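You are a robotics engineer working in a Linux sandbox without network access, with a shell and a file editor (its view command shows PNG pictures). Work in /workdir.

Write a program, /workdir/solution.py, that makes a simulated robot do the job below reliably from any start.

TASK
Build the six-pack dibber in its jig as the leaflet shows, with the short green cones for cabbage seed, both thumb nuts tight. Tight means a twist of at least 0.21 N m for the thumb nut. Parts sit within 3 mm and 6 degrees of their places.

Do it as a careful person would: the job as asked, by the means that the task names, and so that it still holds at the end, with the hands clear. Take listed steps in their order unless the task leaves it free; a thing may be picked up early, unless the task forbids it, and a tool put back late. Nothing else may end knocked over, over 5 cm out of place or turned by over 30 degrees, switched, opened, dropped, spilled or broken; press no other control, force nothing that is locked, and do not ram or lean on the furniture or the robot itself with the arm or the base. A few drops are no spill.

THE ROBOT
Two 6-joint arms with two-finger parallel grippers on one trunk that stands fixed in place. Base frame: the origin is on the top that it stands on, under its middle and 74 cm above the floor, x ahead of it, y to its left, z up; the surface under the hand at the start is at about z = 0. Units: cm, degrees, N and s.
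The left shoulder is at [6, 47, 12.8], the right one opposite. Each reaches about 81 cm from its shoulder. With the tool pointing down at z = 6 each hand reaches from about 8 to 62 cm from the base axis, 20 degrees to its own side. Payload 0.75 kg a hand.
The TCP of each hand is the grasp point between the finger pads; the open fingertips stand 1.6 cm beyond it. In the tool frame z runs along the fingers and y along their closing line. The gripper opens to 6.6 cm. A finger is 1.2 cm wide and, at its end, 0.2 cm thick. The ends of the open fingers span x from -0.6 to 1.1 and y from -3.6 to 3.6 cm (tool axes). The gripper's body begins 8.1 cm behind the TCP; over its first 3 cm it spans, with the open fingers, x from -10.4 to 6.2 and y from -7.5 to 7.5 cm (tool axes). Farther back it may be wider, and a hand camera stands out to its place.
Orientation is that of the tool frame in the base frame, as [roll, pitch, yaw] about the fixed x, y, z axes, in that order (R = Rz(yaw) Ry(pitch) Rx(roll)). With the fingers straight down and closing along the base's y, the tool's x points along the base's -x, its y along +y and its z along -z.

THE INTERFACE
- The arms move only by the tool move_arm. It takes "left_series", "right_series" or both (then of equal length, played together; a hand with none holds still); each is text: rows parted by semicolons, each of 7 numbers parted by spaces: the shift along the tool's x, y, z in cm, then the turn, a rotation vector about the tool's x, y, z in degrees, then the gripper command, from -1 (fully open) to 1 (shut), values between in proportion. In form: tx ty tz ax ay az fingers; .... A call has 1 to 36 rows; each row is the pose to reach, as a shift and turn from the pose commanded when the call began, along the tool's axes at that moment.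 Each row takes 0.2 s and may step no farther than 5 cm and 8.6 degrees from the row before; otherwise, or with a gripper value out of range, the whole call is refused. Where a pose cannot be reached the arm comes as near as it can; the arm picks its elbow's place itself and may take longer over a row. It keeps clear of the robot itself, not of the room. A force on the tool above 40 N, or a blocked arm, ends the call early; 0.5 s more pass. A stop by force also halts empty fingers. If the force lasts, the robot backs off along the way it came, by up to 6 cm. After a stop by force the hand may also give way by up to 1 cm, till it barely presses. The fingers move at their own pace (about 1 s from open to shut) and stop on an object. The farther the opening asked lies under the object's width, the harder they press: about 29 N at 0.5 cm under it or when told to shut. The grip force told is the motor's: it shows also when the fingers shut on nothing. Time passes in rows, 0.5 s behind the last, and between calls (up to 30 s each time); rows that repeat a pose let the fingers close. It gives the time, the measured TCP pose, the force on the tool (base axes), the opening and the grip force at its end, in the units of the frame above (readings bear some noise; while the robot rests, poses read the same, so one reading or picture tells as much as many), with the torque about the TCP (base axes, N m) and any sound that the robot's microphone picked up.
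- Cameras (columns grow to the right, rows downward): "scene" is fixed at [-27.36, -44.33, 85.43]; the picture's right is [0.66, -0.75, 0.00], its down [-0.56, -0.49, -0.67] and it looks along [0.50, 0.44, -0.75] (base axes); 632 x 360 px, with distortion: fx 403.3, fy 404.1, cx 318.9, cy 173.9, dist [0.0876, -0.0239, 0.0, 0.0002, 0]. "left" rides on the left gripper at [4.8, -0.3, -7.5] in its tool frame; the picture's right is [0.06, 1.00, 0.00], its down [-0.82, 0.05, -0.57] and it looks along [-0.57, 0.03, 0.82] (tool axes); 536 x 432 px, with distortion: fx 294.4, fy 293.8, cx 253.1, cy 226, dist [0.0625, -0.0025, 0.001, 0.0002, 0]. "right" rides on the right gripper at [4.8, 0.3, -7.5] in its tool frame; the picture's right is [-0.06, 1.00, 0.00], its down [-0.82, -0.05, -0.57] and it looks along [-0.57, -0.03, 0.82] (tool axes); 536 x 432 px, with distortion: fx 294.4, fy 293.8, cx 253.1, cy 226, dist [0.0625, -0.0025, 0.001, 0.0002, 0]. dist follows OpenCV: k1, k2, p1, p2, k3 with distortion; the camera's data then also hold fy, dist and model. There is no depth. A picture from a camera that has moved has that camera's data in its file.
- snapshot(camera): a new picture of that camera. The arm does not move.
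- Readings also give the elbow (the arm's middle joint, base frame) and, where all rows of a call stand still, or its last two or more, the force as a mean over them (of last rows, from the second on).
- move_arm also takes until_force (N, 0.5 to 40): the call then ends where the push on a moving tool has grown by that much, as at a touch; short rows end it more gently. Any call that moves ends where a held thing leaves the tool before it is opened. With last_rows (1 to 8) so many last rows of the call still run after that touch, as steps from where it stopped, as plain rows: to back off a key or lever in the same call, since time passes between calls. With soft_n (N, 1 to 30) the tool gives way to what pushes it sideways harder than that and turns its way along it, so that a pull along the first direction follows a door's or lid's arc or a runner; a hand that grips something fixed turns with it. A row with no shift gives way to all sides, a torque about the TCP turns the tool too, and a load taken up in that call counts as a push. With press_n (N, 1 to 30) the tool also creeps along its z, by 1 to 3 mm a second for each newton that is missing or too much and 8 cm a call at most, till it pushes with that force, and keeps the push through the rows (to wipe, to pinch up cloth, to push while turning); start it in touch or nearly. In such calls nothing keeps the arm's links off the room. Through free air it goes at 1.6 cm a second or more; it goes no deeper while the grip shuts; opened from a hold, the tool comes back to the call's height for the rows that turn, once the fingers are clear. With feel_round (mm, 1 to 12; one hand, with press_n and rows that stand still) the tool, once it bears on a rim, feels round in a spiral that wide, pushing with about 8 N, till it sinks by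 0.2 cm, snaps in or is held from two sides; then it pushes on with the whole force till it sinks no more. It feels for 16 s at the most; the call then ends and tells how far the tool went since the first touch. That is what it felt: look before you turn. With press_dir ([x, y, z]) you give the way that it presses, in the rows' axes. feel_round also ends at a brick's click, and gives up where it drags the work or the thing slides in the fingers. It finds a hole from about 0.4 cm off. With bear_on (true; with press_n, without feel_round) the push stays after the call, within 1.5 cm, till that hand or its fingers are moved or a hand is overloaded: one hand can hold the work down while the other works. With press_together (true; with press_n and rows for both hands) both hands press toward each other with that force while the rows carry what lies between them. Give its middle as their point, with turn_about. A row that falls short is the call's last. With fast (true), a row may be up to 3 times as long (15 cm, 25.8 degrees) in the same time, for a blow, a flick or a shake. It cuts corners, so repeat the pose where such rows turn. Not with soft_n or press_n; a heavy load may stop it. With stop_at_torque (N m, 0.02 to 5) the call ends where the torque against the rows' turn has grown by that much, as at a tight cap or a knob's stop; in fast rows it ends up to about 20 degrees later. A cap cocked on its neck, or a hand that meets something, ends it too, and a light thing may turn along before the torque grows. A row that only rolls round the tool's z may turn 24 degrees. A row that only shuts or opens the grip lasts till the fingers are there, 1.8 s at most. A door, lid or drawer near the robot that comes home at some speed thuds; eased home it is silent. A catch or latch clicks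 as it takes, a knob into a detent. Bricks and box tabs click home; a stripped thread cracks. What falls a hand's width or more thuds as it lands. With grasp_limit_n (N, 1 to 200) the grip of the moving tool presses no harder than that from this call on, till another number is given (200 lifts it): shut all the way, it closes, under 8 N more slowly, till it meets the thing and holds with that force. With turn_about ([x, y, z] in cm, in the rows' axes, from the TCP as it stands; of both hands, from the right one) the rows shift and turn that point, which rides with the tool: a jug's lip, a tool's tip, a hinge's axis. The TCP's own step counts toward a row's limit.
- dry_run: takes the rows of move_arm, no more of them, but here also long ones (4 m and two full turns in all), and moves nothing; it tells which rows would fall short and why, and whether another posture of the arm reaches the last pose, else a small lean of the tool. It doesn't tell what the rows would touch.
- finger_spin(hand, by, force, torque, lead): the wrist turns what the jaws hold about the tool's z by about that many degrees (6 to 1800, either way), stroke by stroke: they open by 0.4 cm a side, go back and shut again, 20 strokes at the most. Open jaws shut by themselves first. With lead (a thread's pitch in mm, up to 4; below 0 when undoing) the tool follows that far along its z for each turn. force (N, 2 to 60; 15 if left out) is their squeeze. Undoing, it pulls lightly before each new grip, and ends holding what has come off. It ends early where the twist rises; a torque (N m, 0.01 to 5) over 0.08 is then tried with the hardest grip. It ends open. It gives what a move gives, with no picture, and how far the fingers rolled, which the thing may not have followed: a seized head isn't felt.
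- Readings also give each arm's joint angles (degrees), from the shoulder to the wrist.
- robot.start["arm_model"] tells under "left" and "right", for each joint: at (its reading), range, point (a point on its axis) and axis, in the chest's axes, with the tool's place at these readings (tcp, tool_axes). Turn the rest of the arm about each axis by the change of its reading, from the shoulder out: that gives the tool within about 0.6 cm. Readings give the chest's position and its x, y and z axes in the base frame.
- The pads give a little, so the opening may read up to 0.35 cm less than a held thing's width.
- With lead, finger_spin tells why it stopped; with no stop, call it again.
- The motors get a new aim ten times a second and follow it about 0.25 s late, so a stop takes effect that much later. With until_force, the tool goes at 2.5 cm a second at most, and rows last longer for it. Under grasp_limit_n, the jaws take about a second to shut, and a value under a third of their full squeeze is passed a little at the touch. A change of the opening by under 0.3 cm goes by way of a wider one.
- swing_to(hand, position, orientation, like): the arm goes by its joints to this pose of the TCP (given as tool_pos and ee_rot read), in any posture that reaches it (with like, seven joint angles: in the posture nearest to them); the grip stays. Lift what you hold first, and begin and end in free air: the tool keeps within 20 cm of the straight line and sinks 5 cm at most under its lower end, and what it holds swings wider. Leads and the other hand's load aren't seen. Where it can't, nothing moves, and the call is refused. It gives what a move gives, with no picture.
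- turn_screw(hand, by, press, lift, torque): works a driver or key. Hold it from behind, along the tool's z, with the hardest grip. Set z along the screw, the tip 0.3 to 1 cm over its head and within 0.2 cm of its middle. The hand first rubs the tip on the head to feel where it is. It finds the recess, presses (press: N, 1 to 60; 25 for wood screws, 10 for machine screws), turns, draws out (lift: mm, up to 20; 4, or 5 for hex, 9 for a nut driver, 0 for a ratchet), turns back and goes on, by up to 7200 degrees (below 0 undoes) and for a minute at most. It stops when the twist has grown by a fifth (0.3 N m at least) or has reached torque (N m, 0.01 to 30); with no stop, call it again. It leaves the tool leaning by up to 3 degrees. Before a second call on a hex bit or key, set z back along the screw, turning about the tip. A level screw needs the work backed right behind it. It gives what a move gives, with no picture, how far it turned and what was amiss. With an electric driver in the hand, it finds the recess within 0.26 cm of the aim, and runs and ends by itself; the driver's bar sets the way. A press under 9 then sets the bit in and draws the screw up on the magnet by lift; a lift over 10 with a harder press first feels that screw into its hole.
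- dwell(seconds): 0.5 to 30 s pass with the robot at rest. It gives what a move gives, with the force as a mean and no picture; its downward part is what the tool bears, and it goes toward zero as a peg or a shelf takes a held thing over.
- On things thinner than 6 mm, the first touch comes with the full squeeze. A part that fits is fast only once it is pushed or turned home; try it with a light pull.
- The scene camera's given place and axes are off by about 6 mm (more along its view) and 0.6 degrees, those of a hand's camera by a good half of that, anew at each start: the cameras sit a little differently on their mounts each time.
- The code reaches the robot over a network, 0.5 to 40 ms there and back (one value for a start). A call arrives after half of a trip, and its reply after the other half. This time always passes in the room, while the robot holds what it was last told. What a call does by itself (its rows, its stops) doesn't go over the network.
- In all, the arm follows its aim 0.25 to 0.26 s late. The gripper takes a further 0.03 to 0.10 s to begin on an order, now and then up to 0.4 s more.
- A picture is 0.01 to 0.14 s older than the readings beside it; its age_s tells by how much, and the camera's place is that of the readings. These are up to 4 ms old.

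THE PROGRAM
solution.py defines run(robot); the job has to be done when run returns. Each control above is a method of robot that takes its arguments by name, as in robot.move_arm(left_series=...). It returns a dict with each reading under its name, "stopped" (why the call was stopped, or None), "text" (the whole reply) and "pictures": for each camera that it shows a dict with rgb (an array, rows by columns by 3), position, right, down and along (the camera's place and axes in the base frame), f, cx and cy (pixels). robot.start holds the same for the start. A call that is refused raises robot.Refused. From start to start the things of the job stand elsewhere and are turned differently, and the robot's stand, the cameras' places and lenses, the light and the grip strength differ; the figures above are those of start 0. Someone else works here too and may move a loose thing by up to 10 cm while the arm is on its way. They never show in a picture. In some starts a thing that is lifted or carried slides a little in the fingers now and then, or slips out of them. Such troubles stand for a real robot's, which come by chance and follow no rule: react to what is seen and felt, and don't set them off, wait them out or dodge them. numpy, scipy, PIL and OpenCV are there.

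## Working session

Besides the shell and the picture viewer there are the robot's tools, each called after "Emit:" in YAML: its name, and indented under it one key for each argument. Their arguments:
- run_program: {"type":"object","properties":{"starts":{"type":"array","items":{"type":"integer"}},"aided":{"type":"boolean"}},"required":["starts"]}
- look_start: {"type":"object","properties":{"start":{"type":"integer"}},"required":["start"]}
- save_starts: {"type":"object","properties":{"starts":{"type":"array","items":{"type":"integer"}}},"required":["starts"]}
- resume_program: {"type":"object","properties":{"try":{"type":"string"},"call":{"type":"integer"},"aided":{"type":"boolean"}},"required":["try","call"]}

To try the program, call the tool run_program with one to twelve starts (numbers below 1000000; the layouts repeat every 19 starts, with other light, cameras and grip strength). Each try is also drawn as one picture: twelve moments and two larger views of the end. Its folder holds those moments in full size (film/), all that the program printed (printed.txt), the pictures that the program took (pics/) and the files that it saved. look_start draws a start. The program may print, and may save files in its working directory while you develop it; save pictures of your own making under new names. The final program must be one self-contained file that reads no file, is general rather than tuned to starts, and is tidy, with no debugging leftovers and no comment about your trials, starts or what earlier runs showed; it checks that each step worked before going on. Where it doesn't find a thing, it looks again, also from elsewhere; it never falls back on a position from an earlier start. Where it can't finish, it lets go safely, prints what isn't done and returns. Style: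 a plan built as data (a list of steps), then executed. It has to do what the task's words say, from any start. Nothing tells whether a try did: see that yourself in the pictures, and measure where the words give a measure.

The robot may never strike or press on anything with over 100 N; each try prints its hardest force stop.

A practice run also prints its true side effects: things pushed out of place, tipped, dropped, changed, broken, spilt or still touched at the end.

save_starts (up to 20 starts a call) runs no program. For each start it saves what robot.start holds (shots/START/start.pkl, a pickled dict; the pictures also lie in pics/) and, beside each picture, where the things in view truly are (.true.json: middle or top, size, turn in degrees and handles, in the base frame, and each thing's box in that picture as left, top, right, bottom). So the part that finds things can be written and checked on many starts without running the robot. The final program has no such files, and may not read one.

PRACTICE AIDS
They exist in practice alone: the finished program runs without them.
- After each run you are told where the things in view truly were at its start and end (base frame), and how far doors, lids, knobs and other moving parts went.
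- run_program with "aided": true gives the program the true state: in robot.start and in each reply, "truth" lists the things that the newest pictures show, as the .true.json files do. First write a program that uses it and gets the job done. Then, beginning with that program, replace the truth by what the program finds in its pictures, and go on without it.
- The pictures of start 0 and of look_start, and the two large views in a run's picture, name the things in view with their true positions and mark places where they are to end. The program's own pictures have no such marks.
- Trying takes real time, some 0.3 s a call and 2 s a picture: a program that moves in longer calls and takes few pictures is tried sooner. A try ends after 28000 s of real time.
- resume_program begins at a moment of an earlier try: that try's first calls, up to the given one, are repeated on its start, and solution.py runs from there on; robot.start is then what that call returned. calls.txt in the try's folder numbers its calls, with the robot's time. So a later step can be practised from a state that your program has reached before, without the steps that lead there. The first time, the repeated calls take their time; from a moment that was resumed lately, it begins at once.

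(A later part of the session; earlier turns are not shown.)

```bash
cd /workdir; cat src/30_arm.py src/40_things.py
```

```text
# ---------------------------------------------------------------- moving

FRICTION = np.array([0.05, 0.68, 0.43, 0.15, 0.23, 0.15])
TRAVEL_STEP, APPROACH_STEP, FITTING_STEP = 3.0, 1.0, 0.4


class Setback(Exception):
    """A step did not work out; it may be tried again."""


class Arm:
    """One arm in true coordinates: its readings are corrected by the joints' offsets, its aim for sag and friction."""

    def __init__(self, robot, name):
        self.robot, self.name = robot, name
        self.chain = self.nominal = Chain(1 if name == "right" else -1)
        self.offsets, self.slack, self.bias = np.zeros(6), np.zeros(6), np.zeros(6)
        self.asked_opening, self.aim, self.aim_known = FINGER_OPEN, None, False
        self.take(robot.start)
        picture = robot.start["pictures"][name]
        self.mount = self.nominal_mount = inverse(self.nominal.pose(self.reading)) @ camera_pose(picture)
        self.bench_colour = np.median(picture["rgb"][:150].reshape(-1, 3), 0)
        self.guess_aim()

    @property
    def joints(self):
        return self.reading + self.offsets

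    @property
    def pose(self):
        return self.chain.pose(self.joints)

    def take(self, reply):
        rot = Rotation.from_euler("xyz", reply[self.name + "_ee_rot"], degrees=True).as_matrix()
        self.reading = self.nominal.joints(frame(reply[self.name + "_tool_pos"], rot))
        self.opening, self.twist = reply[self.name + "_width"], -rot[:, 2] @ reply[self.name + "_wrist_torque"]
        return reply

    def guess_aim(self):
        """After a stop or a control that moves by itself, the aim is known only from where the arm is."""
        self.aim, self.aim_known = self.reading + self.chain.sag(self.joints) + self.slack + self.bias, False

    def reset_aim(self):
        """In free air: makes the robot's aim the one that is reckoned with here."""
        if not self.aim_known:
            pose = self.nominal.pose(self.aim)
            angles = Rotation.from_matrix(pose[:3, :3]).as_euler("xyz", degrees=True)
            self.take(self.robot.swing_to(hand=self.name, position=pose[:3, 3].tolist(), orientation=angles.tolist(),
                                          like=np.insert(self.aim, 2, 0).tolist()))
            self.aim_known = True

    def send(self, aims, **options):
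        rows = to_row(inverse(self.nominal.pose(self.aim)) @ self.nominal.pose(aims))
        fingers = 1 - 2 * self.asked_opening / FINGER_OPEN
        series = ";".join(" ".join(f"{value:.4f}" for value in (*row, fingers)) for row in rows)
        reply = self.take(self.robot.move_arm(**{self.name + "_series": series}, **options))
        self.aim = aims[-1]
        if not reply["stopped"] and "out of reach" in reply["text"]:
            reply["stopped"] = "the arm fell short"
        if reply["stopped"]:
            self.guess_aim()
        return reply

    def follow(self, waypoints, step=TRAVEL_STEP, touching=False, **options):
        """Goes through joint waypoints by at most so many cm a row. Returns why it was stopped, or None."""
        knots = np.vstack([self.joints, waypoints])
        path = np.vstack([knots[:1]] + [np.linspace(a, b, 21)[1:] for a, b in zip(knots, knots[1:])])
        poses = self.chain.pose(path)
        moves = to_row(inverse(poses[:-1]) @ poses[1:])
        rows = np.r_[0, np.cumsum(np.maximum(length(moves[:, :3]) / step, length(moves[:, 3:]) / 6.5) + 1e-9)]
        marks = np.linspace(0, rows[-1], int(rows[-1]) + 2)[1:]
        marks = np.r_[marks[:-1], rows[-1] - 0.3 * marks[0], rows[-1], rows[-1]]
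        path = np.array([np.interp(marks, rows, joint) for joint in path.T]).T
        aims, previous = [self.aim], knots[0]
        for joints, lead in zip(path, self.chain.sag(path)):
            self.slack = np.clip(self.slack + 10 * (joints - previous), -FRICTION, FRICTION)
            aim, previous = joints - self.offsets + lead + self.slack + self.bias, joints
            move = to_row(inverse(self.nominal.pose(aims[-1])) @ self.nominal.pose(aim))
            aims += list(np.linspace(aims[-1], aim, int(max(length(move[:3]) / 4.6, length(move[3:]) / 8)) + 2)[1:])
        for part in np.array_split(aims[1:], (len(aims) + 34) // 36):
            stopped = self.send(part, **options)["stopped"]
            if stopped:
                return stopped
        if not touching:
            self.bias += 0.45 * np.clip(path[-1] - self.joints, -1, 1)
        return None

    def line(self, goal, step=APPROACH_STEP, **options):
        """Moves the tool straight to a pose."""
        start = self.pose
        move = to_row(inverse(start) @ goal)
        parts = np.linspace(0, 1, int(length(move[:3]) + length(move[3:]) / 5) + 2)[1:, None]
        return self.follow(self.chain.joints(start @ from_row(parts * move)), step, **options)

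    def settle(self, goal, tolerance, point=(0, 0, FINGERTIP)):
        """Corrects till a point of the tool is where the goal has it; its height counts half."""
        for _ in range(10):
            if length((apply(self.pose, point) - apply(goal, point)) * (1, 1, 0.5)) < tolerance:
                return
            if self.line(goal):
                raise Setback("the hand met something")
            tolerance *= 1.08

    def set_fingers(self, opening):
        self.asked_opening = float(np.clip(opening, 0, FINGER_OPEN))
        self.send(np.array([self.aim, self.aim]))

    def mean_twist(self):
        """The torque against the tool's roll, over a few readings."""
        twists = [self.twist]
        for _ in range(3):
            self.send(self.aim[None])
            twists.append(self.twist)
        return np.mean(twists)

    def look(self):
        return View(self, self.robot.snapshot(camera=self.name)["pictures"][self.name])


# ---------------------------------------------------------------- the jig and what stands about

PLATE_TOP, STUD_TOP = 5.7, 14.8
HOLES = [(x, y) for y in (-2.05, 2.05) for x in (0, -4.1, 4.1)]
STUDS = [(-7.4, 0), (7.4, 0)]
PLATE_CONTOURS = [Contour("face", corners(9, 4.25, PLATE_TOP), "white")] + [
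    Contour("hole", ring(0.745, PLATE_TOP, hole), "white") for hole in HOLES]
LEAFLET_FACE = frame(rot=turn(0, 63))
LEAFLET_CONTOURS = [Contour("body", apply(LEAFLET_FACE, corners(21, 14.85, 0) + (0, 14.85, 0)), "paper")]
BLOCK_TOP = 6.2
BLOCK_HOLES = [(x, y) for x in (-6.9, -2.3, 2.3, 6.9) for y in (-2.3, 2.3)]
BLOCK_CONTOURS = [Contour("body", corners(9.5, 5, 0, BLOCK_TOP), "wood")] + [
    Contour("hole", ring(0.75, BLOCK_TOP, hole), "light") for hole in BLOCK_HOLES]
ROBOT_SOLIDS = [cylinder(frame(), 5, 4), cylinder(frame(), 4, 10), cylinder(frame((0, 0, 8), turn(1, -14.6)), 2.6, 55)] + [
    cylinder(frame((6, y, 0)), radius, height) for y in (-47, 47) for radius, height in ((10.5, 2), (6.5, 14))]
KEPT_FREE = [cylinder(frame((6, y, 0)), 10.9, 8.7) for y in (-47, 47)]
UNSEEN_SOLIDS = [Solid(frame((30, 0, 0)), 60, 60, 13), Solid(frame((60, 0, 0)), 24, 38, 26)]


def stud_solids(jig):
    return [cylinder(jig @ frame((*stud, PLATE_TOP)), 0.4, STUD_TOP - PLATE_TOP) for stud in STUDS]


def jig_solids(jig):
    return [Solid(jig, 13.5, 6.5, 1), Solid(jig @ frame((0, 0, 4.5)), 9, 4.25, 1.2), *stud_solids(jig),
            *(Solid(jig @ frame((x, 0, 0)), 2, 5.4, 5.5) for x in (-8.3, 8.3))]


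def leaflet_solids(leaflet):
    return [Solid(leaflet @ LEAFLET_FACE @ frame((0, 14.85, -8)), 21.3, 15.2, 8.2)]


def on_bench(x, y, yaw):
    return frame((x, y, 0), turn(2, yaw))


def box_pattern(half_x, half_y, border):
    """Counts a rectangle for and a border around it against."""
    return lambda x, y: 2 * ((abs(x) < half_x) & (abs(y) < half_y)) - (
        (abs(x) < half_x + border) & (abs(y) < half_y + border))


def plate_pattern(x, y):
    to_hole = np.min([np.hypot(x - hole[0], y - hole[1]) for hole in HOLES], 0)
    return box_pattern(8.5, 4, 0)(x, y) * (to_hole > 1.1) - (to_hole < 0.6)


def leaflet_pattern(x, y):
    """The lower margin of the sheet, seen from the bench in front of it."""
    return 2 * ((abs(x) < 21) & (y > 0) & (y < 2.5)) - ((abs(x) < 25) & (abs(y) < 2.5))


def find_plate(view, like=None):
    """The jig's pose as one view has it, and its trace; None if the plate does not show."""
    chart = Chart((0, -32), (62, 32))
    score, yaw = chart.match(chart.merge([view], "paper", PLATE_TOP)[0], plate_pattern, 10, np.arange(0, 180, 6))
    for _, x, y, yaw in chart.peaks(score, yaw, 0.45, 3, 3):
        guess = on_bench(x, y, yaw)
        if like is not None and guess[:3, 0] @ like[:3, 0] < 0:
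            guess = on_bench(x, y, yaw + 180)
        pose, share, (trace,) = fit([view], PLATE_CONTOURS, guess, np.repeat((3, 6), 3), reaches=(7, 5, 3, 2, 2))
        if share > 0.7 and trace.sought.sum() > 150:
            return pose, trace
    return None


def calibrate(arms, traces, jig):
    """Fits each arm's joint offsets, shoulder and camera mount, and the jig's pose, to all the traces of the plate."""
    doubt = np.r_[5, 5, 8, np.tile(np.repeat((3, 0.4, 0.35, 0.4), (6, 3, 3, 3)), 2)]
    traces = [trace for arm in arms for trace in traces if trace.view.arm is arm]
    readings = [np.array([t.view.reading for t in traces if t.view.arm is arm]).reshape(-1, 6) for arm in arms]
    owner = np.repeat(np.arange(len(traces)), [len(trace.points) for trace in traces])
    points = np.concatenate([np.c_[trace.points, np.ones(len(trace.points))] for trace in traces])
    lines = np.concatenate([trace.lines for trace in traces])

    def errors(x):
        values = x * doubt
        cameras = np.concatenate([
            shifted(arm.nominal.pose(reading + own[:6]), own[6:9]) @ arm.nominal_mount @ from_row(own[9:])
            for arm, reading, own in zip(arms, readings, values[3:].reshape(2, -1))])
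        seen = np.einsum("nij,nj->ni", (inverse(cameras) @ jig @ on_bench(*values[:3]))[owner, :3], points)
        return np.sum(seen * lines, -1) / seen[:, 2]

    x = np.zeros(len(doubt))
    for noise in (6, 0.6):
        x = solve(errors, x, traces, noise)
    for arm, own in zip(arms, (x * doubt)[3:].reshape(2, -1)):
        arm.offsets, arm.chain = own[:6], Chain(arm.nominal.side, own[6:9])
        arm.mount = arm.nominal_mount @ from_row(own[9:])
    return jig @ on_bench(*(x * doubt)[:3]), np.median(abs(errors(x)))


def find_leaflet(views, solids):
    chart = Chart((5, -60), (100, 60), 0.5)
    score, yaw = chart.match(chart.merge(views, "paper", 0.5, solids)[0], leaflet_pattern, 26, np.arange(-150, -29, 3))
    for _, x, y, yaw in chart.peaks(score, yaw, 0.3, 5, 1):
        return fit(views, LEAFLET_CONTOURS, on_bench(x, y, yaw), (2, 2, 0, 0, 0, 3), solids, (12, 7, 4))[0]
    return None


def find_block(views, solids, jig):
    chart = Chart((-15, -60), (75, 60), 0.5)
    wood = chart.merge(views, "wood", BLOCK_TOP, solids)[0]
    score, yaw = chart.match(wood, box_pattern(9.5, 5, 2), 14, np.arange(0, 180, 4))
    score[length(chart.grid - jig[:2, 3]) < 12] = 0
    for _, x, y, yaw in chart.peaks(score, yaw, 0.3, 5, 4):
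        pose, share, _ = fit(views, BLOCK_CONTOURS, on_bench(x, y, yaw), (1, 1, 0, 0, 0, 4), solids)
        if share > 0.35:
            return pose
    return None
```

```bash
cd /workdir; cat src/45_parts.py src/50_routes.py src/55_grasps.py
```

```text
# ---------------------------------------------------------------- the parts

Grip = namedtuple("Grip", "tool width tilt cost seats")
Grip.__doc__ = "The tool's pose in the part's frame, and whether the part can be fitted from there."
Sign = namedtuple("Sign", "z pattern yaws least postures")
Sign.__doc__ = "How a part shows on a chart at a height, the least answer that counts, and its poses about that spot."


def grips(spots, width, overshoot, tilts, seats, easy_tilt=30):
    """Grips with the fingertips so far beyond a spot, tilted about their closing line but reaching no lower."""
    holds = []
    for spot in spots:
        for tilt in tilts:
            rise = max(0, 0.55 * abs(np.sin(np.radians(tilt))) - overshoot * (1 - np.cos(np.radians(tilt))))
            tool = frame(spot + rise * UP, turn(1, tilt) @ POINTING_DOWN) @ frame((-0.3, 0, overshoot - FINGERTIP))
            holds.append(Grip(tool, width, tilt, (tilt / easy_tilt) ** 2 + (spot[0] / 3) ** 2, abs(tilt) <= seats))
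    return holds


def disc_pattern(hole, radius, border):
    return lambda x, y: 2 * ((np.hypot(x, y) < radius) & (np.hypot(x, y) >= hole)) - (np.hypot(x, y) < radius + border)


class Kind:
    """A kind of part. Its pieces are (half x, half y, bottom, top); round kinds turn freely about their z."""

    def __init__(self, name, count, shade, is_round, pieces, contours, signs, holds, rests=(frame(),)):
        self.name, self.count, self.shade, self.is_round = name, count, shade, is_round
        self.pieces, self.contours, self.signs, self.grips, self.rests = pieces, contours, signs, holds, rests
        self.height = max(piece[3] for piece in pieces)
        self.turns = frame(rot=turn(2, np.arange(0, 360, 15 if is_round else 180)))
        self.skin = np.concatenate([ring(x, z, count=8) if is_round else corners(x, y, z)
                                    for x, y, *ends in pieces for z in ends])

    def solids(self, pose):
        return [Solid(pose @ frame((0, 0, bottom)), x, y, top - bottom, x * self.is_round)
                for x, y, bottom, top in self.pieces]

    def spheres(self):
        """Rows of x, y, z and radius that about cover the part."""
        x, y = np.max(self.pieces, 0)[:2]
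        radius = y if self.is_round else self.height / 2 + 0.2
        spots = [np.linspace(-max(half - radius, 0), max(half - radius, 0), int(np.ceil(half / radius - 1e-6)))
                 for half in (x, y, self.height / 2)]
        return np.array([(a, b, c + self.height / 2, radius) for a in spots[0] for b in spots[1] for c in spots[2]])

    def middle(self, pose):
        return apply(pose, (0, 0, self.height / 2))

    def fit(self, views, guess, doubt, solids=(), reaches=(7, 4, 2, 2)):
        """Fits the part, turning it about its middle. Returns its pose and the share of its outline that fits."""
        middle = frame((0, 0, self.height / 2))
        contours = [contour._replace(points=contour.points - middle[:3, 3]) for contour in self.contours]
        doubt = np.multiply(doubt, (1, 1, 1, 1, 1, not self.is_round))
        pose, share, _ = fit(views, contours, guess @ middle, doubt, solids, reaches)
        return pose @ inverse(middle), share

    def locate(self, views, guess, shift, solids):
        """Fits a part that is at rest; one that stands on the bench comes out upright."""
        if lean(guess) > 0:
            guess, share = self.fit(views, guess, (shift, shift, shift, 6, 6, 4), solids)
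            if lean(guess) > 14 or abs(self.middle(guess)[2] - self.height / 2) > 0.6:
                return levelled(guess) if self.is_round else guess, share
            guess = on_bench(*apply(guess, (0, 0, 0.8 * self.height))[:2], heading(guess[:3, 0]))
        return self.fit(views, guess, (shift, shift, 0.04, 0, 0, 3), solids)


def levelled(pose):
    """The same pose of a round thing, turned about its axis till its y is level."""
    return frame(pose[:3, 3], turn(2, heading(pose[:3, 2])) @ turn(1, lean(pose)))


def bar(name, shade, half_width, height, overshoot):
    contours = [Contour("body", corners(9, half_width, 0, height), shade)] + [
        Contour("hole", ring(0.5, height, stud), "light") for stud in STUDS]
    sign = Sign(height, box_pattern(9, half_width, 1), np.arange(0, 180, 4), 0.3, frame([(0, 0, -height)]))
    spots = [(x, 0, height / 2) for x in (0, -2, 2, -4, 4)]
    return Kind(name, 1, shade, False, [(9, half_width, 0, height)], contours, [sign],
                grips(spots, 2 * half_width, overshoot, np.arange(-45, 46, 5), 35), [on_bench(0, 0, yaw) for yaw in (0, 90)])


FALLEN_CONE = np.array([frame(rot=turn(2, yaw) @ turn(1, tilt)) @ frame((0, 0, -z)) for z in (3.5, 2.7)
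                        for tilt in (0, 20, 38, 51, 64, 76, 90, 110, 180) for yaw in range(0, 360, 15)])
CONE = Kind("short cone", 6, "green", True, [(1.05, 1.05, 3, 4), (0.7, 0.7, 1.5, 3), (0.3, 0.3, 0.4, 1.5)],
            [Contour("body", np.r_[ring(1.05, 3), ring(1.05, 4)], "green"),
             Contour("body", np.r_[ring(0.7, 3), ring(0.7, 1.7), ring(0.08, 0)], "green")],
            [Sign(z, disc_pattern(0, 1.0, 0), [0], 0.55, FALLEN_CONE) for z in (3.5, 2.3, 1.1, 6.6)],
            grips([(0, 0, 3.5)], 2.1, 0.6, np.arange(-75, 76, 5), 75)
            + grips([(0, 0, 2.2)], 1.4, 0.4, (-120, -105, -90, -75, 75, 90, 105, 120), 0),
            [on_bench(0, 0, yaw) @ frame((-2.5, 0, 0.22), turn(1, 76)) for yaw in range(0, 360, 45)])
KEEPER = bar("keeper plate", "blue", 2.8, 1.2, 0.35)
HANDLE = bar("handle", "brown", 1.2, 2.0, 0.6)
SPACER = Kind("spacer", 2, "grey", True, [(1, 1, 0, 4)],
              [Contour("face", ring(1, 4), "light"), Contour("hole", ring(0.48, 4), "light")],
              [Sign(4, disc_pattern(0.45, 1, 0.5), [0], 0.3, frame([(0, 0, -4)]))],
              grips([(0, 0, 3)], 2.0, 0.9, np.arange(-60, 61, 5), 50))
NUT = Kind("thumb nut", 2, "black", True, [(1.6, 1.6, 0, 1.8)],
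           [Contour("body", np.r_[ring(1.56, 0.65), ring(1.53, 1.75)], "dark"), Contour("hole", ring(0.39, 1.8), "light")],
           [Sign(1.3, disc_pattern(0, 1.5, 1.2), [0], 0.3, frame([(0, 0, -1.3)]))],
           grips([(0, 0, 0.9)], 3.2, 0.55, (-45, -35, -27, -20, -13, 0, 13, 20, 27, 35, 45), 20, 10))
KINDS = [CONE, KEEPER, SPACER, HANDLE, NUT]


class Part:
    def __init__(self, kind, pose):
        self.kind, self.pose, self.seat = kind, pose, None

    @property
    def middle(self):
        return self.kind.middle(self.pose)

    def solids(self):
        return self.kind.solids(self.pose)

    def distance(self, point):
        return min(solid.distance(point) for solid in self.solids())


def fill(views, kind, poses, solids):
    """How much of the part's shade the views show where it would be at each pose."""
    points = apply(poses, (kind.skin - (0, 0, kind.height / 2)) * 0.85 + (0, 0, kind.height / 2))
    total = weights = 0
    for view in views:
        camera = view.camera
        shown = view.shows(points.reshape(-1, 3), camera, solids).reshape(points.shape[:2])
        total = total + shown * view.shade(kind.shade, view.colours(view.pixels(points, camera)))
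        weights = weights + shown
    return (total / np.maximum(weights, 1)).mean(-1) - np.maximum(-points[..., 2].min(-1), 0)


def likeliest(views, kind, guesses, solids):
    """The few poses near the guesses that fill the part's shade best, by ever finer random search."""
    rng, middle = np.random.default_rng(0), frame((0, 0, kind.height / 2))
    for spread in (1.0, 0.7, 0.35):
        nudges = from_row(spread * rng.normal(0, (0.5, 0.5, 0.5, 10, 10, 0), (700, 6)))
        tries = guesses[np.arange(len(nudges)) % len(guesses)] @ middle @ nudges @ inverse(middle)
        guesses = tries[np.argsort(-fill(views, kind, tries, solids))[:int(20 * spread)]]
    return guesses[:3]


def showing(views, spot, solids):
    """The nearest views that show a spot."""
    return sorted((view for view in views if view.shows(spot[None], view.camera, solids)[0]),
                  key=lambda view: length(view.camera[:3, 3] - spot))[:8]


def seek(views, kind, chart, solids, known):
    """The parts of a kind that the views show on a chart, other than the known parts; the surest first."""
    peaks, found = [], []
    for sign in kind.signs:
        image = chart.merge(views, kind.shade, sign.z, solids)[0]
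        score, yaw = chart.match(image, sign.pattern, 3 if kind.is_round else 11, sign.yaws)
        peaks += [(*peak, sign) for peak in chart.peaks(score, yaw, sign.least, 1.8, kind.count + 3)]
    for score, x, y, yaw, sign in sorted(peaks, key=lambda peak: -peak[0]):
        spot, sure = np.array([x, y, sign.z]), known + [part for _, share, part in found if share > 0.7]
        about = [solid for solid in solids if solid.distance(spot) < 25]
        if any(part.distance(spot) < 1 for part in sure) or any(solid.distance(spot) < 0 for solid in about):
            continue
        near = showing(views, spot, about)
        if len(near) < 2:
            continue
        guesses = frame(spot, turn(2, yaw)) @ sign.postures
        fits = [kind.locate(near, guesses[0], 0.5, about)]
        if fits[0][1] < 0.7 and len(guesses) > 1:
            fits += [kind.locate(near, guess, 0.4, about) for guess in likeliest(near, kind, guesses, about)]
        pose, share = max(fits, key=lambda result: result[1])
        DEBUG and print(kind.name, round(score, 2), spot, len(near), round(share, 2), kind.middle(pose), lean(pose).round())
        if share > 0.45 and all(solid.distance(apply(pose, kind.skin)).min() > -0.6 for solid in about):
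            found.append((share + score / 2 + 0.03 * len(near), share, Part(kind, pose)))
    parts = []
    for _, _, part in sorted(found, key=lambda entry: -entry[0]):
        if all(other.distance(part.middle) > 0.6 for other in known + parts):
            parts.append(part)
    return parts


# ---------------------------------------------------------------- routes and viewpoints

TRAVEL_ROOM = 3.0


def room(chain, joints, spheres, solids):
    """The distance of each sphere of an arm from the bench, the solids and, for the hand, the upper arm."""
    centres, radii = chain.spheres(joints, spheres)
    out, upper_arm = centres - chain.shoulder, unit(centres[..., -1:, :] - chain.shoulder)
    own = length(out - np.clip(np.sum(out * upper_arm, -1), 0, UPPER_ARM)[..., None] * upper_arm) - 4
    own[..., len(spheres):] = np.inf
    return np.min([centres[..., 2], own] + [solid.distance(centres) for solid in solids], 0) - radii


def raised(joints, degrees):
    """The arm swung up at the shoulder, the hand kept about as it points."""
    return np.clip(joints + np.array([0, -1, 0, 0, 1, 0]) * degrees, np.minimum(JOINT_LOW, joints),
                   np.maximum(JOINT_HIGH, joints))


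def climb(chain, joints, rise):
    """Waypoints straight up while the arm reaches, then up by the shoulder at about a degree for each cm."""
    steps = np.arange(1.0, rise + 0.5)
    upright = chain.joints(shifted(chain.pose(joints), steps[:, None] * UP))
    count = int(np.cumprod(within_limits(upright) & (abs(upright - joints).max(-1) < 60)).sum())
    waypoints = list(upright[:count][::-3][::-1])
    return waypoints + ([raised(([joints] + waypoints)[-1], rise - count)] if count < len(steps) else [])


def route(chain, start, goal, spheres, solids):
    """Joint waypoints that keep their distance, which may only be less close to both ends."""
    rng, rises = np.random.default_rng(0), (0, 4, 8, 13, 19, 26)
    ups, downs = [climb(chain, start, rise) for rise in rises], [climb(chain, goal, rise)[::-1] for rise in rises]
    options = [ups[a] + downs[b] + [goal] for a, b in sorted(np.ndindex(len(rises), len(rises)), key=sum)]
    for a, b in rng.integers(0, 4, (60, 2)):
        detour = np.clip((start + goal) / 2 + rng.normal((0, -25, 20, 0, 0, 0), 20), JOINT_LOW, JOINT_HIGH)
        options.append(ups[a] + [detour] + downs[b] + [goal])
    best, best_spare = None, -np.inf
    for option in options:
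        knots = [start] + option
        path = np.vstack([np.linspace(a, b, int(abs(b - a).max() / 2) + 2) for a, b in zip(knots, knots[1:])])
        free = room(chain, path, spheres, solids).min(-1)
        gone = np.r_[0, np.cumsum(length(np.diff(chain.pose(path)[:, :3, 3], axis=0)))]
        spare = (free - np.minimum(TRAVEL_ROOM, np.minimum(free[0] + np.maximum(gone - 5, 0) / 3,
                                                           free[-1] + np.maximum(gone[-1] - gone - 5, 0) / 3))).min()
        if spare > -0.15:
            return option
        if spare > best_spare and free.min() > min(1.0, free[0], free[-1]) - 0.3:
            best, best_spare = option, spare
    if best is None:
        raise Setback("there is no clear way for the arm")
    return best


def viewpoints(arm, target, distances, count, spheres, solids, hiding, rng):
    """Joint angles, as unlike each other as can be, from which the hand camera sees the target points."""
    tries = 2500
    towards = turn(2, rng.uniform(0, 360, tries)) @ turn(1, 180 - 42 * np.sqrt(rng.random(tries)))
    cameras = frame(target.mean(0) - rng.uniform(*distances, (tries, 1)) * towards[:, :, 2],
                    towards @ turn(2, rng.uniform(0, 360, tries)) @ turn(0, -18))
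    joints = arm.chain.joints(cameras @ inverse(arm.mount))
    usable = within_limits(joints) & within_limits(joints + 6) & within_limits(joints - 6) & (abs(joints[:, 3]) < 65)
    joints, eyes = joints[usable], cameras[usable, :3, 3]
    usable = room(arm.chain, joints, spheres, solids).min(-1) > TRAVEL_ROOM + 1
    for solid in hiding:
        usable &= np.array([solid.hides(eye, target).mean() < 0.3 for eye in eyes], bool)
    joints, chosen = joints[usable], []
    weights = np.array([1, 1, 1, 1, 1, 0.4])
    while len(chosen) < min(count, len(joints)):
        chosen.append(joints[np.min([length((joints - other) * weights) for other in chosen or [joints.mean(0)]], 0).argmax()])
    return sorted(chosen, key=lambda angles: angles[5] * np.sign(-arm.joints[5]))


# ---------------------------------------------------------------- choosing how to carry a part

LOOK_BACK, LIFT, PLAY, RELAY_COST = 7.0, 3.0, 1.0, 3.0
Goal = namedtuple("Goal", "pose hover drop seat")
Goal.__doc__ = "Where a part is to be, how high above it the way down begins and how high the part is let go."
Carry = namedtuple("Carry", "cost part arm grip take goal")
Carry.__doc__ = "The next move of a part: take is its present pose, turned about its axis to suit the grip."


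def strain(arm, tools, spheres, solids):
    """The cost of taking the tool through poses (first axis): infinite if out of reach or in collision."""
    joints = arm.chain.joints(tools)
    usable = (within_limits(joints) & (joints[..., 2] - arm.offsets[2] > 25)).all(0) & (np.ptp(joints, axis=0) < 45).all(-1)
    cost = np.full(usable.shape, np.inf)
    if usable.any():
        joints, spot = joints[:, usable], tools[0][usable][0, :3, 3]
        solids = [solid for solid in solids if solid.distance(spot) < 16 + 4 * solid.half[2]]
        need = np.r_[0.07 + 0.045 * (FINGERTIP - spheres[:, 2]), [2.0] * 8]
        spare = (room(arm.chain, joints, spheres, solids) / need).min((0, 2))
        excess = np.stack([(48 - joints[..., 2]) / 12, (joints[..., 2] - 150) / 12, (abs(joints[..., 3]) - 50) / 30,
                           (joints[..., 4] - 110) / 12, (35 - joints[..., 4]) / 12, (abs(joints[..., 5]) - 60) / 130])
        crowding = 2 * np.maximum(3.5 / np.maximum(spare, 1) - 1, 0)
        cost[usable] = np.where(spare > 1, crowding + (np.maximum(excess, 0).max(1) ** 2).sum(0), np.inf)
    return cost


def grip_costs(arms, kind, pose, rises, backs, solids):
    """For each arm, turn of the part and grip: the cost of being there, so much higher and so much farther back."""
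    tools = (pose @ kind.turns)[:, None] @ np.array([grip.tool for grip in kind.grips])
    tools = np.array([shifted(tools, rise * UP) for rise in rises] + [tools @ frame(-back * UP) for back in backs])
    widths, costs = np.array([grip.width for grip in kind.grips]), np.zeros((len(arms), *tools.shape[1:3]))
    for cost, arm in zip(costs, arms):
        for width in set(widths):
            cost[:, widths == width] = strain(arm, tools[:, :, widths == width], hand_spheres(width + PLAY), solids)
    return costs


def way_down(goal):
    return np.linspace(goal.drop, goal.hover, int((goal.hover - goal.drop) / 2.5) + 2)


def plan_carry(arms, parts, goals, solids, rests, dislike):
    """Shares out the goals among the parts and returns the best move to make now, if need be to one of the rests.

    solids(part) lists all that is in the way of that part; rests() lists free places on the bench;
    dislike is an added cost for each arm, turn of the part and grip.
    """
    kind = parts[0].kind
    own = np.array([grip.cost for grip in kind.grips])
    unfit = np.array([0 if grip.seats else np.inf for grip in kind.grips])

    def taking(pose, part):
        return grip_costs(arms, kind, pose, (0, LIFT), (LOOK_BACK / 3, LOOK_BACK), solids(part)) + own + dislike

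    def putting(goal):
        costs = grip_costs(arms, kind, goal.pose, way_down(goal), (), solids(parts[0] if len(parts) == 1 else None))
        return costs.min(1) + (0 if goal.seat is None else unfit)

    def table(takes, puts):
        return np.array([[(take.min(1) + put).min() for put in puts] for take in takes])

    takes, puts = [taking(part.pose, part) for part in parts], [putting(goal) for goal in goals]
    totals, stops = table(takes, puts)[:, None], list(goals)
    if totals[:, 0][linear_sum_assignment(np.minimum(totals[:, 0], 99))].max() > 2 * RELAY_COST:
        stops += rests()
        puts += [putting(rest) for rest in stops[len(goals):]]
        onward = table([taking(rest.pose, parts[0]) for rest in stops[len(goals):]], puts) + RELAY_COST
        if onward.size:
            direct, between = onward[:, :len(goals)], onward[:, len(goals):]
            remaining = np.minimum(direct, (between[:, :, None] + direct).min(1))
            totals = np.concatenate([totals, table(takes, puts[len(goals):])[:, :, None] + remaining], 1)
    p, g = min(zip(*linear_sum_assignment(np.minimum(totals.min(1), 99))), key=lambda pair: totals[pair[0], :, pair[1]].min())
    via = totals[p, :, g].argmin()
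    stop = len(goals) + via - 1 if via else g
    costs = takes[p] + puts[stop][:, None]
    a, t, h = np.unravel_index(costs.argmin(), costs.shape)
    if not np.isfinite(totals[p, via, g]):
        raise Setback(f"no hand can bring a {kind.name} to its place")
    return Carry(totals[p, via, g], parts[p], arms[a], kind.grips[h], parts[p].pose @ kind.turns[t], stops[stop])


def free_rests(kind, solids):
    """Places on the bench with room about them, where both hands can best reach."""
    spots = np.array([(x, y, 1) for x in range(8, 53, 2) for y in range(-30, 31, 2)], float)
    span = np.hypot(spots[:, 0] - 6, abs(spots[:, 1]) + 47)
    rests = []
    for rest in kind.rests:
        points = spots[:, None] + apply(rest, kind.spheres()[:, :3])
        free = np.min([solid.distance(points).min(1) for solid in solids], 0) - kind.spheres()[0, 3]
        merit = np.where(free > 1.5, np.minimum(free, 7) - 0.6 * np.maximum(span - 51, 0), -np.inf)
        for _ in range(2 if len(kind.rests) > 2 else 4):
            if np.isfinite(merit.max()):
                spot = spots[merit.argmax()]
                rests.append(Goal(shifted(rest, spot - UP), LIFT, 0.1, None))
                merit[length(spots - spot) < 12] = -np.inf
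    return rests
```

```bash
cd /workdir; cat src/70_job.py src/80_fit.py
```

```text
# ---------------------------------------------------------------- the bench

PARKED = np.array([0.0, -22, 92, 0, 110, 0])
SURVEY = np.array([[7, 4, 82, -16, 106, -56], [85, -38, 118, -29, 111, -73], [29, 11, 52, -14, 102, -140],
                   [91, -21, 95, -20, 72, -149], [104, -14, 83, 5, 112, 76], [39, -11, 90, 24, 69, 142],
                   [34, 14, 50, 38, 98, 121], [22, 18, 46, 36, 107, 111]], float)
SEEN = 0.55


def seats(jig, kind):
    """Where the parts of a kind go."""
    if kind is CONE:
        return [Goal(jig @ frame((*hole, PLATE_TOP - 3)), 3.8, 0.4, i) for i, hole in enumerate(HOLES)]
    z, drop = {KEEPER: (6.7, 0.2), SPACER: (7.9, 0.2), HANDLE: (11.9, 0.2), NUT: (STUD_TOP - 0.15, -0.3)}[kind]
    return [Goal(jig @ frame((*spot, z)), STUD_TOP + 0.6 - z, drop, i)
            for i, spot in enumerate(STUDS if kind.is_round else [(0, 0)])]


class Bench:
    """What is known of the bench, and the ways to learn more and to move the arms over it."""

    def __init__(self, robot):
        self.arms = [Arm(robot, "left"), Arm(robot, "right")]
        self.jig = self.leaflet = self.block = None
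        self.views, self.plate_traces, self.parts = [], [], []
        self.rng, self.setbacks = np.random.default_rng(0), 0

    def hiding(self):
        """The known things that are not parts."""
        solids = list(ROBOT_SOLIDS)
        solids += jig_solids(self.jig) if self.jig is not None else []
        solids += leaflet_solids(self.leaflet) if self.leaflet is not None else []
        return solids + ([Solid(self.block, 9.5, 5, BLOCK_TOP)] if self.block is not None else [])

    def in_sight(self, but=None):
        return self.hiding() + [solid for part in self.parts if part is not but for solid in part.solids()]

    def obstacles(self, but=None):
        solids = self.in_sight(but) + KEPT_FREE + (UNSEEN_SOLIDS[1:] if self.leaflet is None else [])
        return solids + ([Solid(self.block, 8.2, 3.6, BLOCK_TOP + 1)] if self.block is not None else UNSEEN_SOLIDS[:1])

    def loose(self, kind):
        return [part for part in self.parts if part.kind is kind and part.seat is None]

    def seated(self, kind):
        return [part for part in self.parts if part.kind is kind and part.seat is not None]

    def missing(self, kind):
        return kind.count - sum(part.kind is kind for part in self.parts)

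    def free_seats(self, kind):
        return [goal for goal in seats(self.jig, kind) if goal.seat not in [part.seat for part in self.seated(kind)]]

    def travel(self, arm, goal, opening=None, part=None, held=None):
        """Takes an arm to joint angles, with the other arm out of the way; held is the part's pose in the hand."""
        for other in self.arms:
            if other is not arm and abs(other.joints - PARKED).max() > 12:
                self.drive(other, PARKED)
        self.drive(arm, goal, opening, part, held)

    def drive(self, arm, goal, opening=None, part=None, held=None):
        spheres = hand_spheres(arm.opening)
        if opening is not None:
            spheres = np.r_[spheres, hand_spheres(opening)]
        if part is not None:
            load = part.kind.spheres()
            spheres = np.r_[spheres, np.c_[apply(held, load[:, :3]), load[:, 3]]]
        waypoints = route(arm.chain, arm.joints, goal, spheres, self.obstacles(part))
        arm.reset_aim()
        arm.asked_opening = arm.asked_opening if opening is None else opening
        stopped = arm.follow(waypoints)
        if stopped:
            raise Setback(stopped)

    def look_from(self, arm, places):
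        views = []
        for joints in places:
            self.travel(arm, joints, FINGER_OPEN)
            views.append(arm.look())
        return views

    def viewpoints(self, arm, target, distances, count, hiding=()):
        return viewpoints(arm, target, distances, count, hand_spheres(FINGER_OPEN), self.obstacles(), hiding, self.rng)

    def survey(self):
        """Views of the whole bench; from the second time on, from somewhat other places."""
        views, varied = [], bool(self.views)
        for arm in self.arms:
            places = np.clip(SURVEY + varied * self.rng.normal(0, (8, 2, 2, 8, 4, 25), SURVEY.shape), JOINT_LOW, JOINT_HIGH)
            free = room(arm.chain, places, hand_spheres(FINGER_OPEN), self.obstacles()).min(-1) > TRAVEL_ROOM
            views += self.look_from(arm, np.where(free[:, None], places, SURVEY))
        return views

    def look_about(self, spot):
        arm = self.arms[int(spot[1] < 0)]
        return self.look_from(arm, self.viewpoints(arm, ring(5, spot[2], spot, 8), (24, 34), 5, self.hiding()))

    def follow_plate(self, view):
        """The plate has some play in the jig."""
        pose, share, (trace,) = fit([view], PLATE_CONTOURS, self.jig, (0.15, 0.15, 0, 0, 0, 0.5), stud_solids(self.jig)
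                                    + [solid for part in self.parts for solid in part.solids()])
        if share > 0.7 and trace.sought.sum() > 60:
            for part in self.parts:
                if part.seat is not None:
                    part.pose = pose @ inverse(self.jig) @ part.pose
            self.jig = pose

    def review(self, views):
        """Brings all that is loose up to date with new views."""
        if self.block is not None and len(showing(views, apply(self.block, (0, 0, BLOCK_TOP + 0.1)), self.hiding())) > 1:
            self.block = None
        if self.block is None:
            self.block = find_block(views, self.hiding(), self.jig)
        for part in [part for part in self.parts if part.seat is None]:
            near = showing(views, part.middle, self.in_sight(part))
            if len(near) > 1 and part.kind.locate(near, part.pose, 0.02, self.in_sight(part))[1] < SEEN - 0.1:
                self.parts.remove(part)
        chart = Chart((-15, -58), (72, 58))
        for kind in KINDS:
            if self.missing(kind):
                solids = self.hiding() + [solid for part in self.parts if part.seat is not None for solid in part.solids()]
                self.parts += seek(views, kind, chart, solids, self.parts)[:self.missing(kind)]
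        LOG_PARTS(self, views)

    def search(self, part, spot):
        """Looks for a part that is not where it should be: in the free seats, about a spot, then everywhere."""
        self.parts.remove(part)
        views = self.look_about(spot)
        for goal in self.free_seats(part.kind):
            near = showing(views, apply(goal.pose, (0, 0, part.kind.height + 1)), self.hiding())
            if near and self.check_seat(part, goal, near):
                self.parts.append(part)
                break
        self.review(views)
        if any(self.missing(kind) for kind in KINDS):
            self.review(self.survey() + views)

    def check_seat(self, part, goal, views):
        """Takes the part as seated if the views show it so."""
        pose, share = part.kind.fit(views, goal.pose, (0.1, 0.1, 0.15, 0.7, 0.7, 0.7), self.in_sight(part))
        LOG("placed", views[0], part.kind, pose, share, goal.pose)
        if share < SEEN or length(part.kind.middle(pose) - part.kind.middle(goal.pose)) > 0.5 or lean(pose) > 6:
            return False
        part.pose, part.seat = goal.pose, goal.seat
        return True


# ---------------------------------------------------------------- handling the parts

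class Hand:
    """An arm at work on one part."""

    def __init__(self, bench, part, arm, grip):
        self.bench, self.part, self.kind, self.arm, self.grip = bench, part, part.kind, arm, grip
        self.held, self.taken, self.share = inverse(grip.tool), None, None
        self.opening = min(grip.width + PLAY, FINGER_OPEN)

    def holds(self):
        return self.arm.asked_opening == 0 and abs(self.arm.opening - self.grip.width) < 0.45

    def tool_for(self, pose, rise=0.0):
        return shifted(pose, rise * UP) @ inverse(self.held)

    def approach(self):
        """Sees the part from close by, and brings the open fingers around it."""
        arm, part = self.arm, self.part
        self.bench.travel(arm, arm.chain.joints(self.tool_for(part.pose) @ frame(-LOOK_BACK * UP)), self.opening)
        view = arm.look()
        doubt = (0.4, 0.4, 0, 0, 0, 2) if lean(part.pose) < 0.1 else (0.1, 0.2, 0.1, 2, 2, 2)
        pose, share = self.kind.fit([view], part.pose, doubt, self.bench.in_sight(part), (12, 7, 4, 2))
        LOG("before", view, self.kind, pose, share, part.pose)
        if share < SEEN:
            raise Setback(f"the {self.kind.name} is not where it was")
        part.pose, grasp = pose, self.tool_for(pose)
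        for goal, tolerance in ((grasp @ frame(-2.3 * UP), 0.2), (grasp, 0.08)):
            if arm.line(goal):
                raise Setback("the hand met something")
            arm.settle(goal, tolerance)

    def close(self):
        self.arm.set_fingers(0)
        self.taken = self.arm.pose
        if not self.holds():
            raise Setback(f"the {self.kind.name} is not in the grip")

    def pick(self):
        self.approach()
        self.close()
        error = apply(inverse(self.arm.pose), self.part.middle) - self.kind.middle(self.held)
        self.held = shifted(self.held, error * (1, 0, 1))
        self.measure()
        if self.arm.line(shifted(self.arm.pose, LIFT * UP)):
            raise Setback(f"the {self.kind.name} did not come along")
        self.measure()

    def measure(self):
        """Sees how the part sits in the fingers. Depth and tilt are taken from the picture only once it has slid."""
        if not self.holds():
            raise Setback(f"the {self.kind.name} has left the grip")
        view, solids = self.arm.look(), jig_solids(self.bench.jig)
        tool = view.camera @ inverse(self.arm.mount)
        guess = tool @ self.held
        from_above = abs(unit(view.camera[:3, 3] - self.kind.middle(guess)) @ guess[:3, 2]) > 0.6 or not self.kind.is_round
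        pose, share = self.kind.fit([view], guess, (0.2 * from_above, 0.1, 0.2 * (not from_above), 0, 0, 0.5), solids, (12, 7, 4, 2))
        moved = length(pose[:3, 3] - guess[:3, 3])
        LOG("held", view, self.kind, pose, share, guess)
        if share < SEEN or self.share is not None and (moved > 0.12 or share < self.share - 0.2):
            if self.kind is NUT:
                raise Setback("the thumb nut has slid in the fingers")
            middle = frame((0, 0, self.kind.height / 2))
            pose, share = max((self.kind.fit([view], shifted(guess, -fall * UP) @ middle @ frame(rot=turn(1, tilt)) @ inverse(middle),
                                             (0.3, 0.1, 0.3, 1, 5, 1), solids, (16, 10, 6, 3, 2))
                               for fall in (0, 0.5) for tilt in (0, -10, 10)), key=lambda result: result[1])
            LOG("slid", view, self.kind, pose, share, guess)
            if share < SEEN:
                raise Setback(f"the {self.kind.name} sits badly in the fingers")
        self.part.pose, self.held, self.share = pose, inverse(tool) @ pose, share
        self.bench.follow_plate(view)

    def best_turn(self, goal):
        solids = self.bench.obstacles(self.part)
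        tools = np.array([self.tool_for(goal.pose @ self.kind.turns, rise) for rise in way_down(goal)])
        costs = strain(self.arm, tools, hand_spheres(self.opening), solids)
        if not np.isfinite(costs.min()):
            raise Setback(f"the {self.kind.name} sits badly in the fingers")
        if self.kind is NUT and goal.seat is not None:
            costs -= arcs(np.isfinite(costs))
        return self.kind.turns[costs.argmin()], arcs(np.isfinite(costs))[costs.argmin()]

    def put(self, goal):
        arm = self.arm
        turned, arc = self.best_turn(goal)
        above = arm.chain.joints(self.tool_for(goal.pose @ turned, goal.hover))
        self.bench.travel(arm, raised(above, 3), part=self.part, held=self.held)
        arm.follow([above], APPROACH_STEP)
        for attempt in range(4):
            self.measure()
            goal = goal if goal.seat is None else seats(self.bench.jig, self.kind)[goal.seat]
            pose = shifted(goal.pose @ turned, ring(0.1 * (attempt > 1), 0)[self.bench.rng.integers(32)])
            arm.settle(self.tool_for(pose, goal.hover), 0.05 if goal.seat is not None else 0.3, self.held[:3, 3])
            if self.lower(pose, goal):
                break
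            arm.line(self.tool_for(pose, goal.hover))
        else:
            raise Setback(f"the {self.kind.name} does not go into its place")
        if self.kind is NUT and goal.seat is not None:
            self.roll(shifted(pose, goal.drop * UP), 0, arc)
        self.withdraw(goal.hover - goal.drop)
        if goal.seat is None:
            self.part.pose = goal.pose
        else:
            view = arm.look()
            self.bench.follow_plate(view)
            if not self.bench.check_seat(self.part, seats(self.bench.jig, self.kind)[goal.seat], [view]):
                raise Setback(f"the {self.kind.name} is not in its place")

    def lower(self, pose, goal):
        """Lowers the part by stages, and tells whether it went all the way."""
        for rise in sorted({max(goal.hover - 1.6, goal.drop), goal.drop}, reverse=True):
            stopped = self.arm.line(self.tool_for(pose, rise), FITTING_STEP, touching=True)
            self.measure()
            lag = (apply(self.part.pose, self.kind.skin) - apply(pose, self.kind.skin))[:, 2].max() - max(rise, 0)
            LOG_TEXT("down %.1f lag %.2f" % (rise, lag))
            if stopped or lag > 0.6 and goal.seat is not None:
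                return False
        return True

    def roll(self, pose, start, end, **options):
        """Turns the hand along a nut's thread, between two angles from the nut's pose."""
        angles = np.linspace(start, end, int(abs(end - start) / 10) + 2)[1:]
        tools = self.tool_for(pose @ frame(-PITCH / 360 * angles[:, None] * UP, turn(2, -angles)))
        return self.arm.follow(self.arm.chain.joints(tools), touching=True, **options)

    def withdraw(self, rise):
        """Opens the fingers and takes them up and away."""
        arm = self.arm
        arm.set_fingers(max(self.opening, arm.opening))
        arm.follow(climb(arm.chain, arm.joints, max(rise, 2) + 3), APPROACH_STEP)

    def put_back(self):
        """Returns a part that is still held to where it was taken."""
        arm = self.arm
        if length(arm.pose[:3, 3] - self.taken[:3, 3]) > 1:
            if length(self.part.middle - self.bench.jig[:3, 3]) < 20:
                arm.follow(climb(arm.chain, arm.joints, max(STUD_TOP + 1 - self.part.pose[2, 3], 1)), APPROACH_STEP)
            self.bench.travel(arm, arm.chain.joints(shifted(self.taken, LIFT * UP)), part=self.part, held=self.held)
            arm.line(shifted(self.taken, 0.1 * UP), FITTING_STEP, touching=True)
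        self.part.pose = arm.pose @ self.held

    def carry(self, goal):
        """Moves the part to the goal. After a setback it is put back and looked for."""
        try:
            self.pick()
            self.put(goal)
        except (Setback, self.arm.robot.Refused) as setback:
            LOG_TEXT(setback)
            if self.holds():
                self.put_back()
            self.withdraw(3)
            self.bench.search(self.part, self.part.middle)
            raise


def arcs(free):
    """For each of the turns of a round part: by how many degrees the hand can roll on from there, clockwise."""
    return np.array([max(np.cumprod(np.roll(free[::-1], k + 1)).sum() - 1, 0) for k in range(len(free))]) * 360 / len(free)


# ---------------------------------------------------------------- the thumb nuts

PITCH, NUT_HOME = 0.125, 13.9
SNUG, TIGHT, TWIST_PER_DEGREE = 0.09, 0.29, 0.006


class Spinner(Hand):
    """A hand that turns a nut on its stud, stroke by stroke."""

    def __init__(self, bench, nut):
        poses = frame(nut.pose[:3, 3]) @ NUT.turns
        options = [(arm, grip, arcs(np.isfinite(strain(
            arm, np.array([shifted(poses @ grip.tool, rise * UP) for rise in (-0.5, 1.5)]),
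            hand_spheres(grip.width + 1.3), bench.obstacles(nut))))) for arm in bench.arms for grip in NUT.grips if grip.seats]
        arm, grip, arc = max(options, key=lambda option: option[2].max() - 2 * abs(option[1].tilt))
        if not arc.max():
            raise Setback("no hand can turn the thumb nut")
        super().__init__(bench, nut, arm, grip)
        self.opening, self.arc, self.turned, nut.pose = grip.width + 1.3, arc.max(), 0, poses[arc.argmax()]

    def regrip(self):
        """Opens, rolls back, and shuts again. Returns the twist that is read without a load."""
        arm, nut = self.arm, self.part
        if self.turned:
            arm.set_fingers(self.opening)
            arm.reset_aim()
            nut.pose = shifted(nut.pose, -min(PITCH * self.turned / 360, nut.pose[2, 3] - NUT_HOME) * UP)
            if self.roll(nut.pose, self.turned, 0):
                raise Setback("the hand met something")
            arm.settle(self.tool_for(nut.pose), 0.08)
        idle, self.turned = arm.mean_twist(), 0
        self.close()
        return idle

    def advance(self, degrees, **options):
        """Turns on by so many degrees, as far as the stroke allows. Returns why it was stopped, or None."""
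        start, self.turned = self.turned, min(self.turned + degrees, self.arc)
        stopped = self.roll(self.part.pose, start, self.turned, **options)
        if stopped:
            self.turned = max((heading(self.part.pose[:3, 0]) - heading((self.arm.pose @ self.held)[:3, 0]) + 10) % 360 - 10, 1)
        if not self.holds():
            raise Setback("the thumb nut has left the grip")
        return stopped

    def run_down(self):
        """Spins the nut till it bears on the handle."""
        for _ in range(int(4000 / self.arc)):
            idle = self.regrip()
            while self.turned < self.arc:
                stopped = self.advance(160, stop_at_torque=SNUG)
                LOG_TEXT("spin %d %.2f z %.2f %s" % (self.turned, self.arm.twist - idle, self.part.pose[2, 3], self.arm.pose[:3, 3]))
                if stopped or self.arm.twist - idle > SNUG and self.arm.mean_twist() - idle > SNUG:
                    if self.part.pose[2, 3] < NUT_HOME + 0.35:
                        return
                    break
        raise Setback("the thumb nut does not run down")

    def tighten(self):
        """Turns on by small steps till the twist is read; a fresh grip keeps the nut from rolling off the pads."""
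        step, twist = 4, 0
        for _ in range(8):
            idle, most = self.regrip(), 0
            while self.turned < min(self.arc, 45) and twist > most - 0.07:
                if self.advance(step):
                    break
                twist = self.arm.mean_twist() - idle
                LOG_TEXT("tight %d %.2f w %.2f" % (self.turned, twist, self.arm.opening))
                if twist > TIGHT:
                    return
                step, most = np.clip(0.4 * (TIGHT - twist) / TWIST_PER_DEGREE, 3, 12), max(most, twist)
        raise Setback("the thumb nut does not get tight")
```

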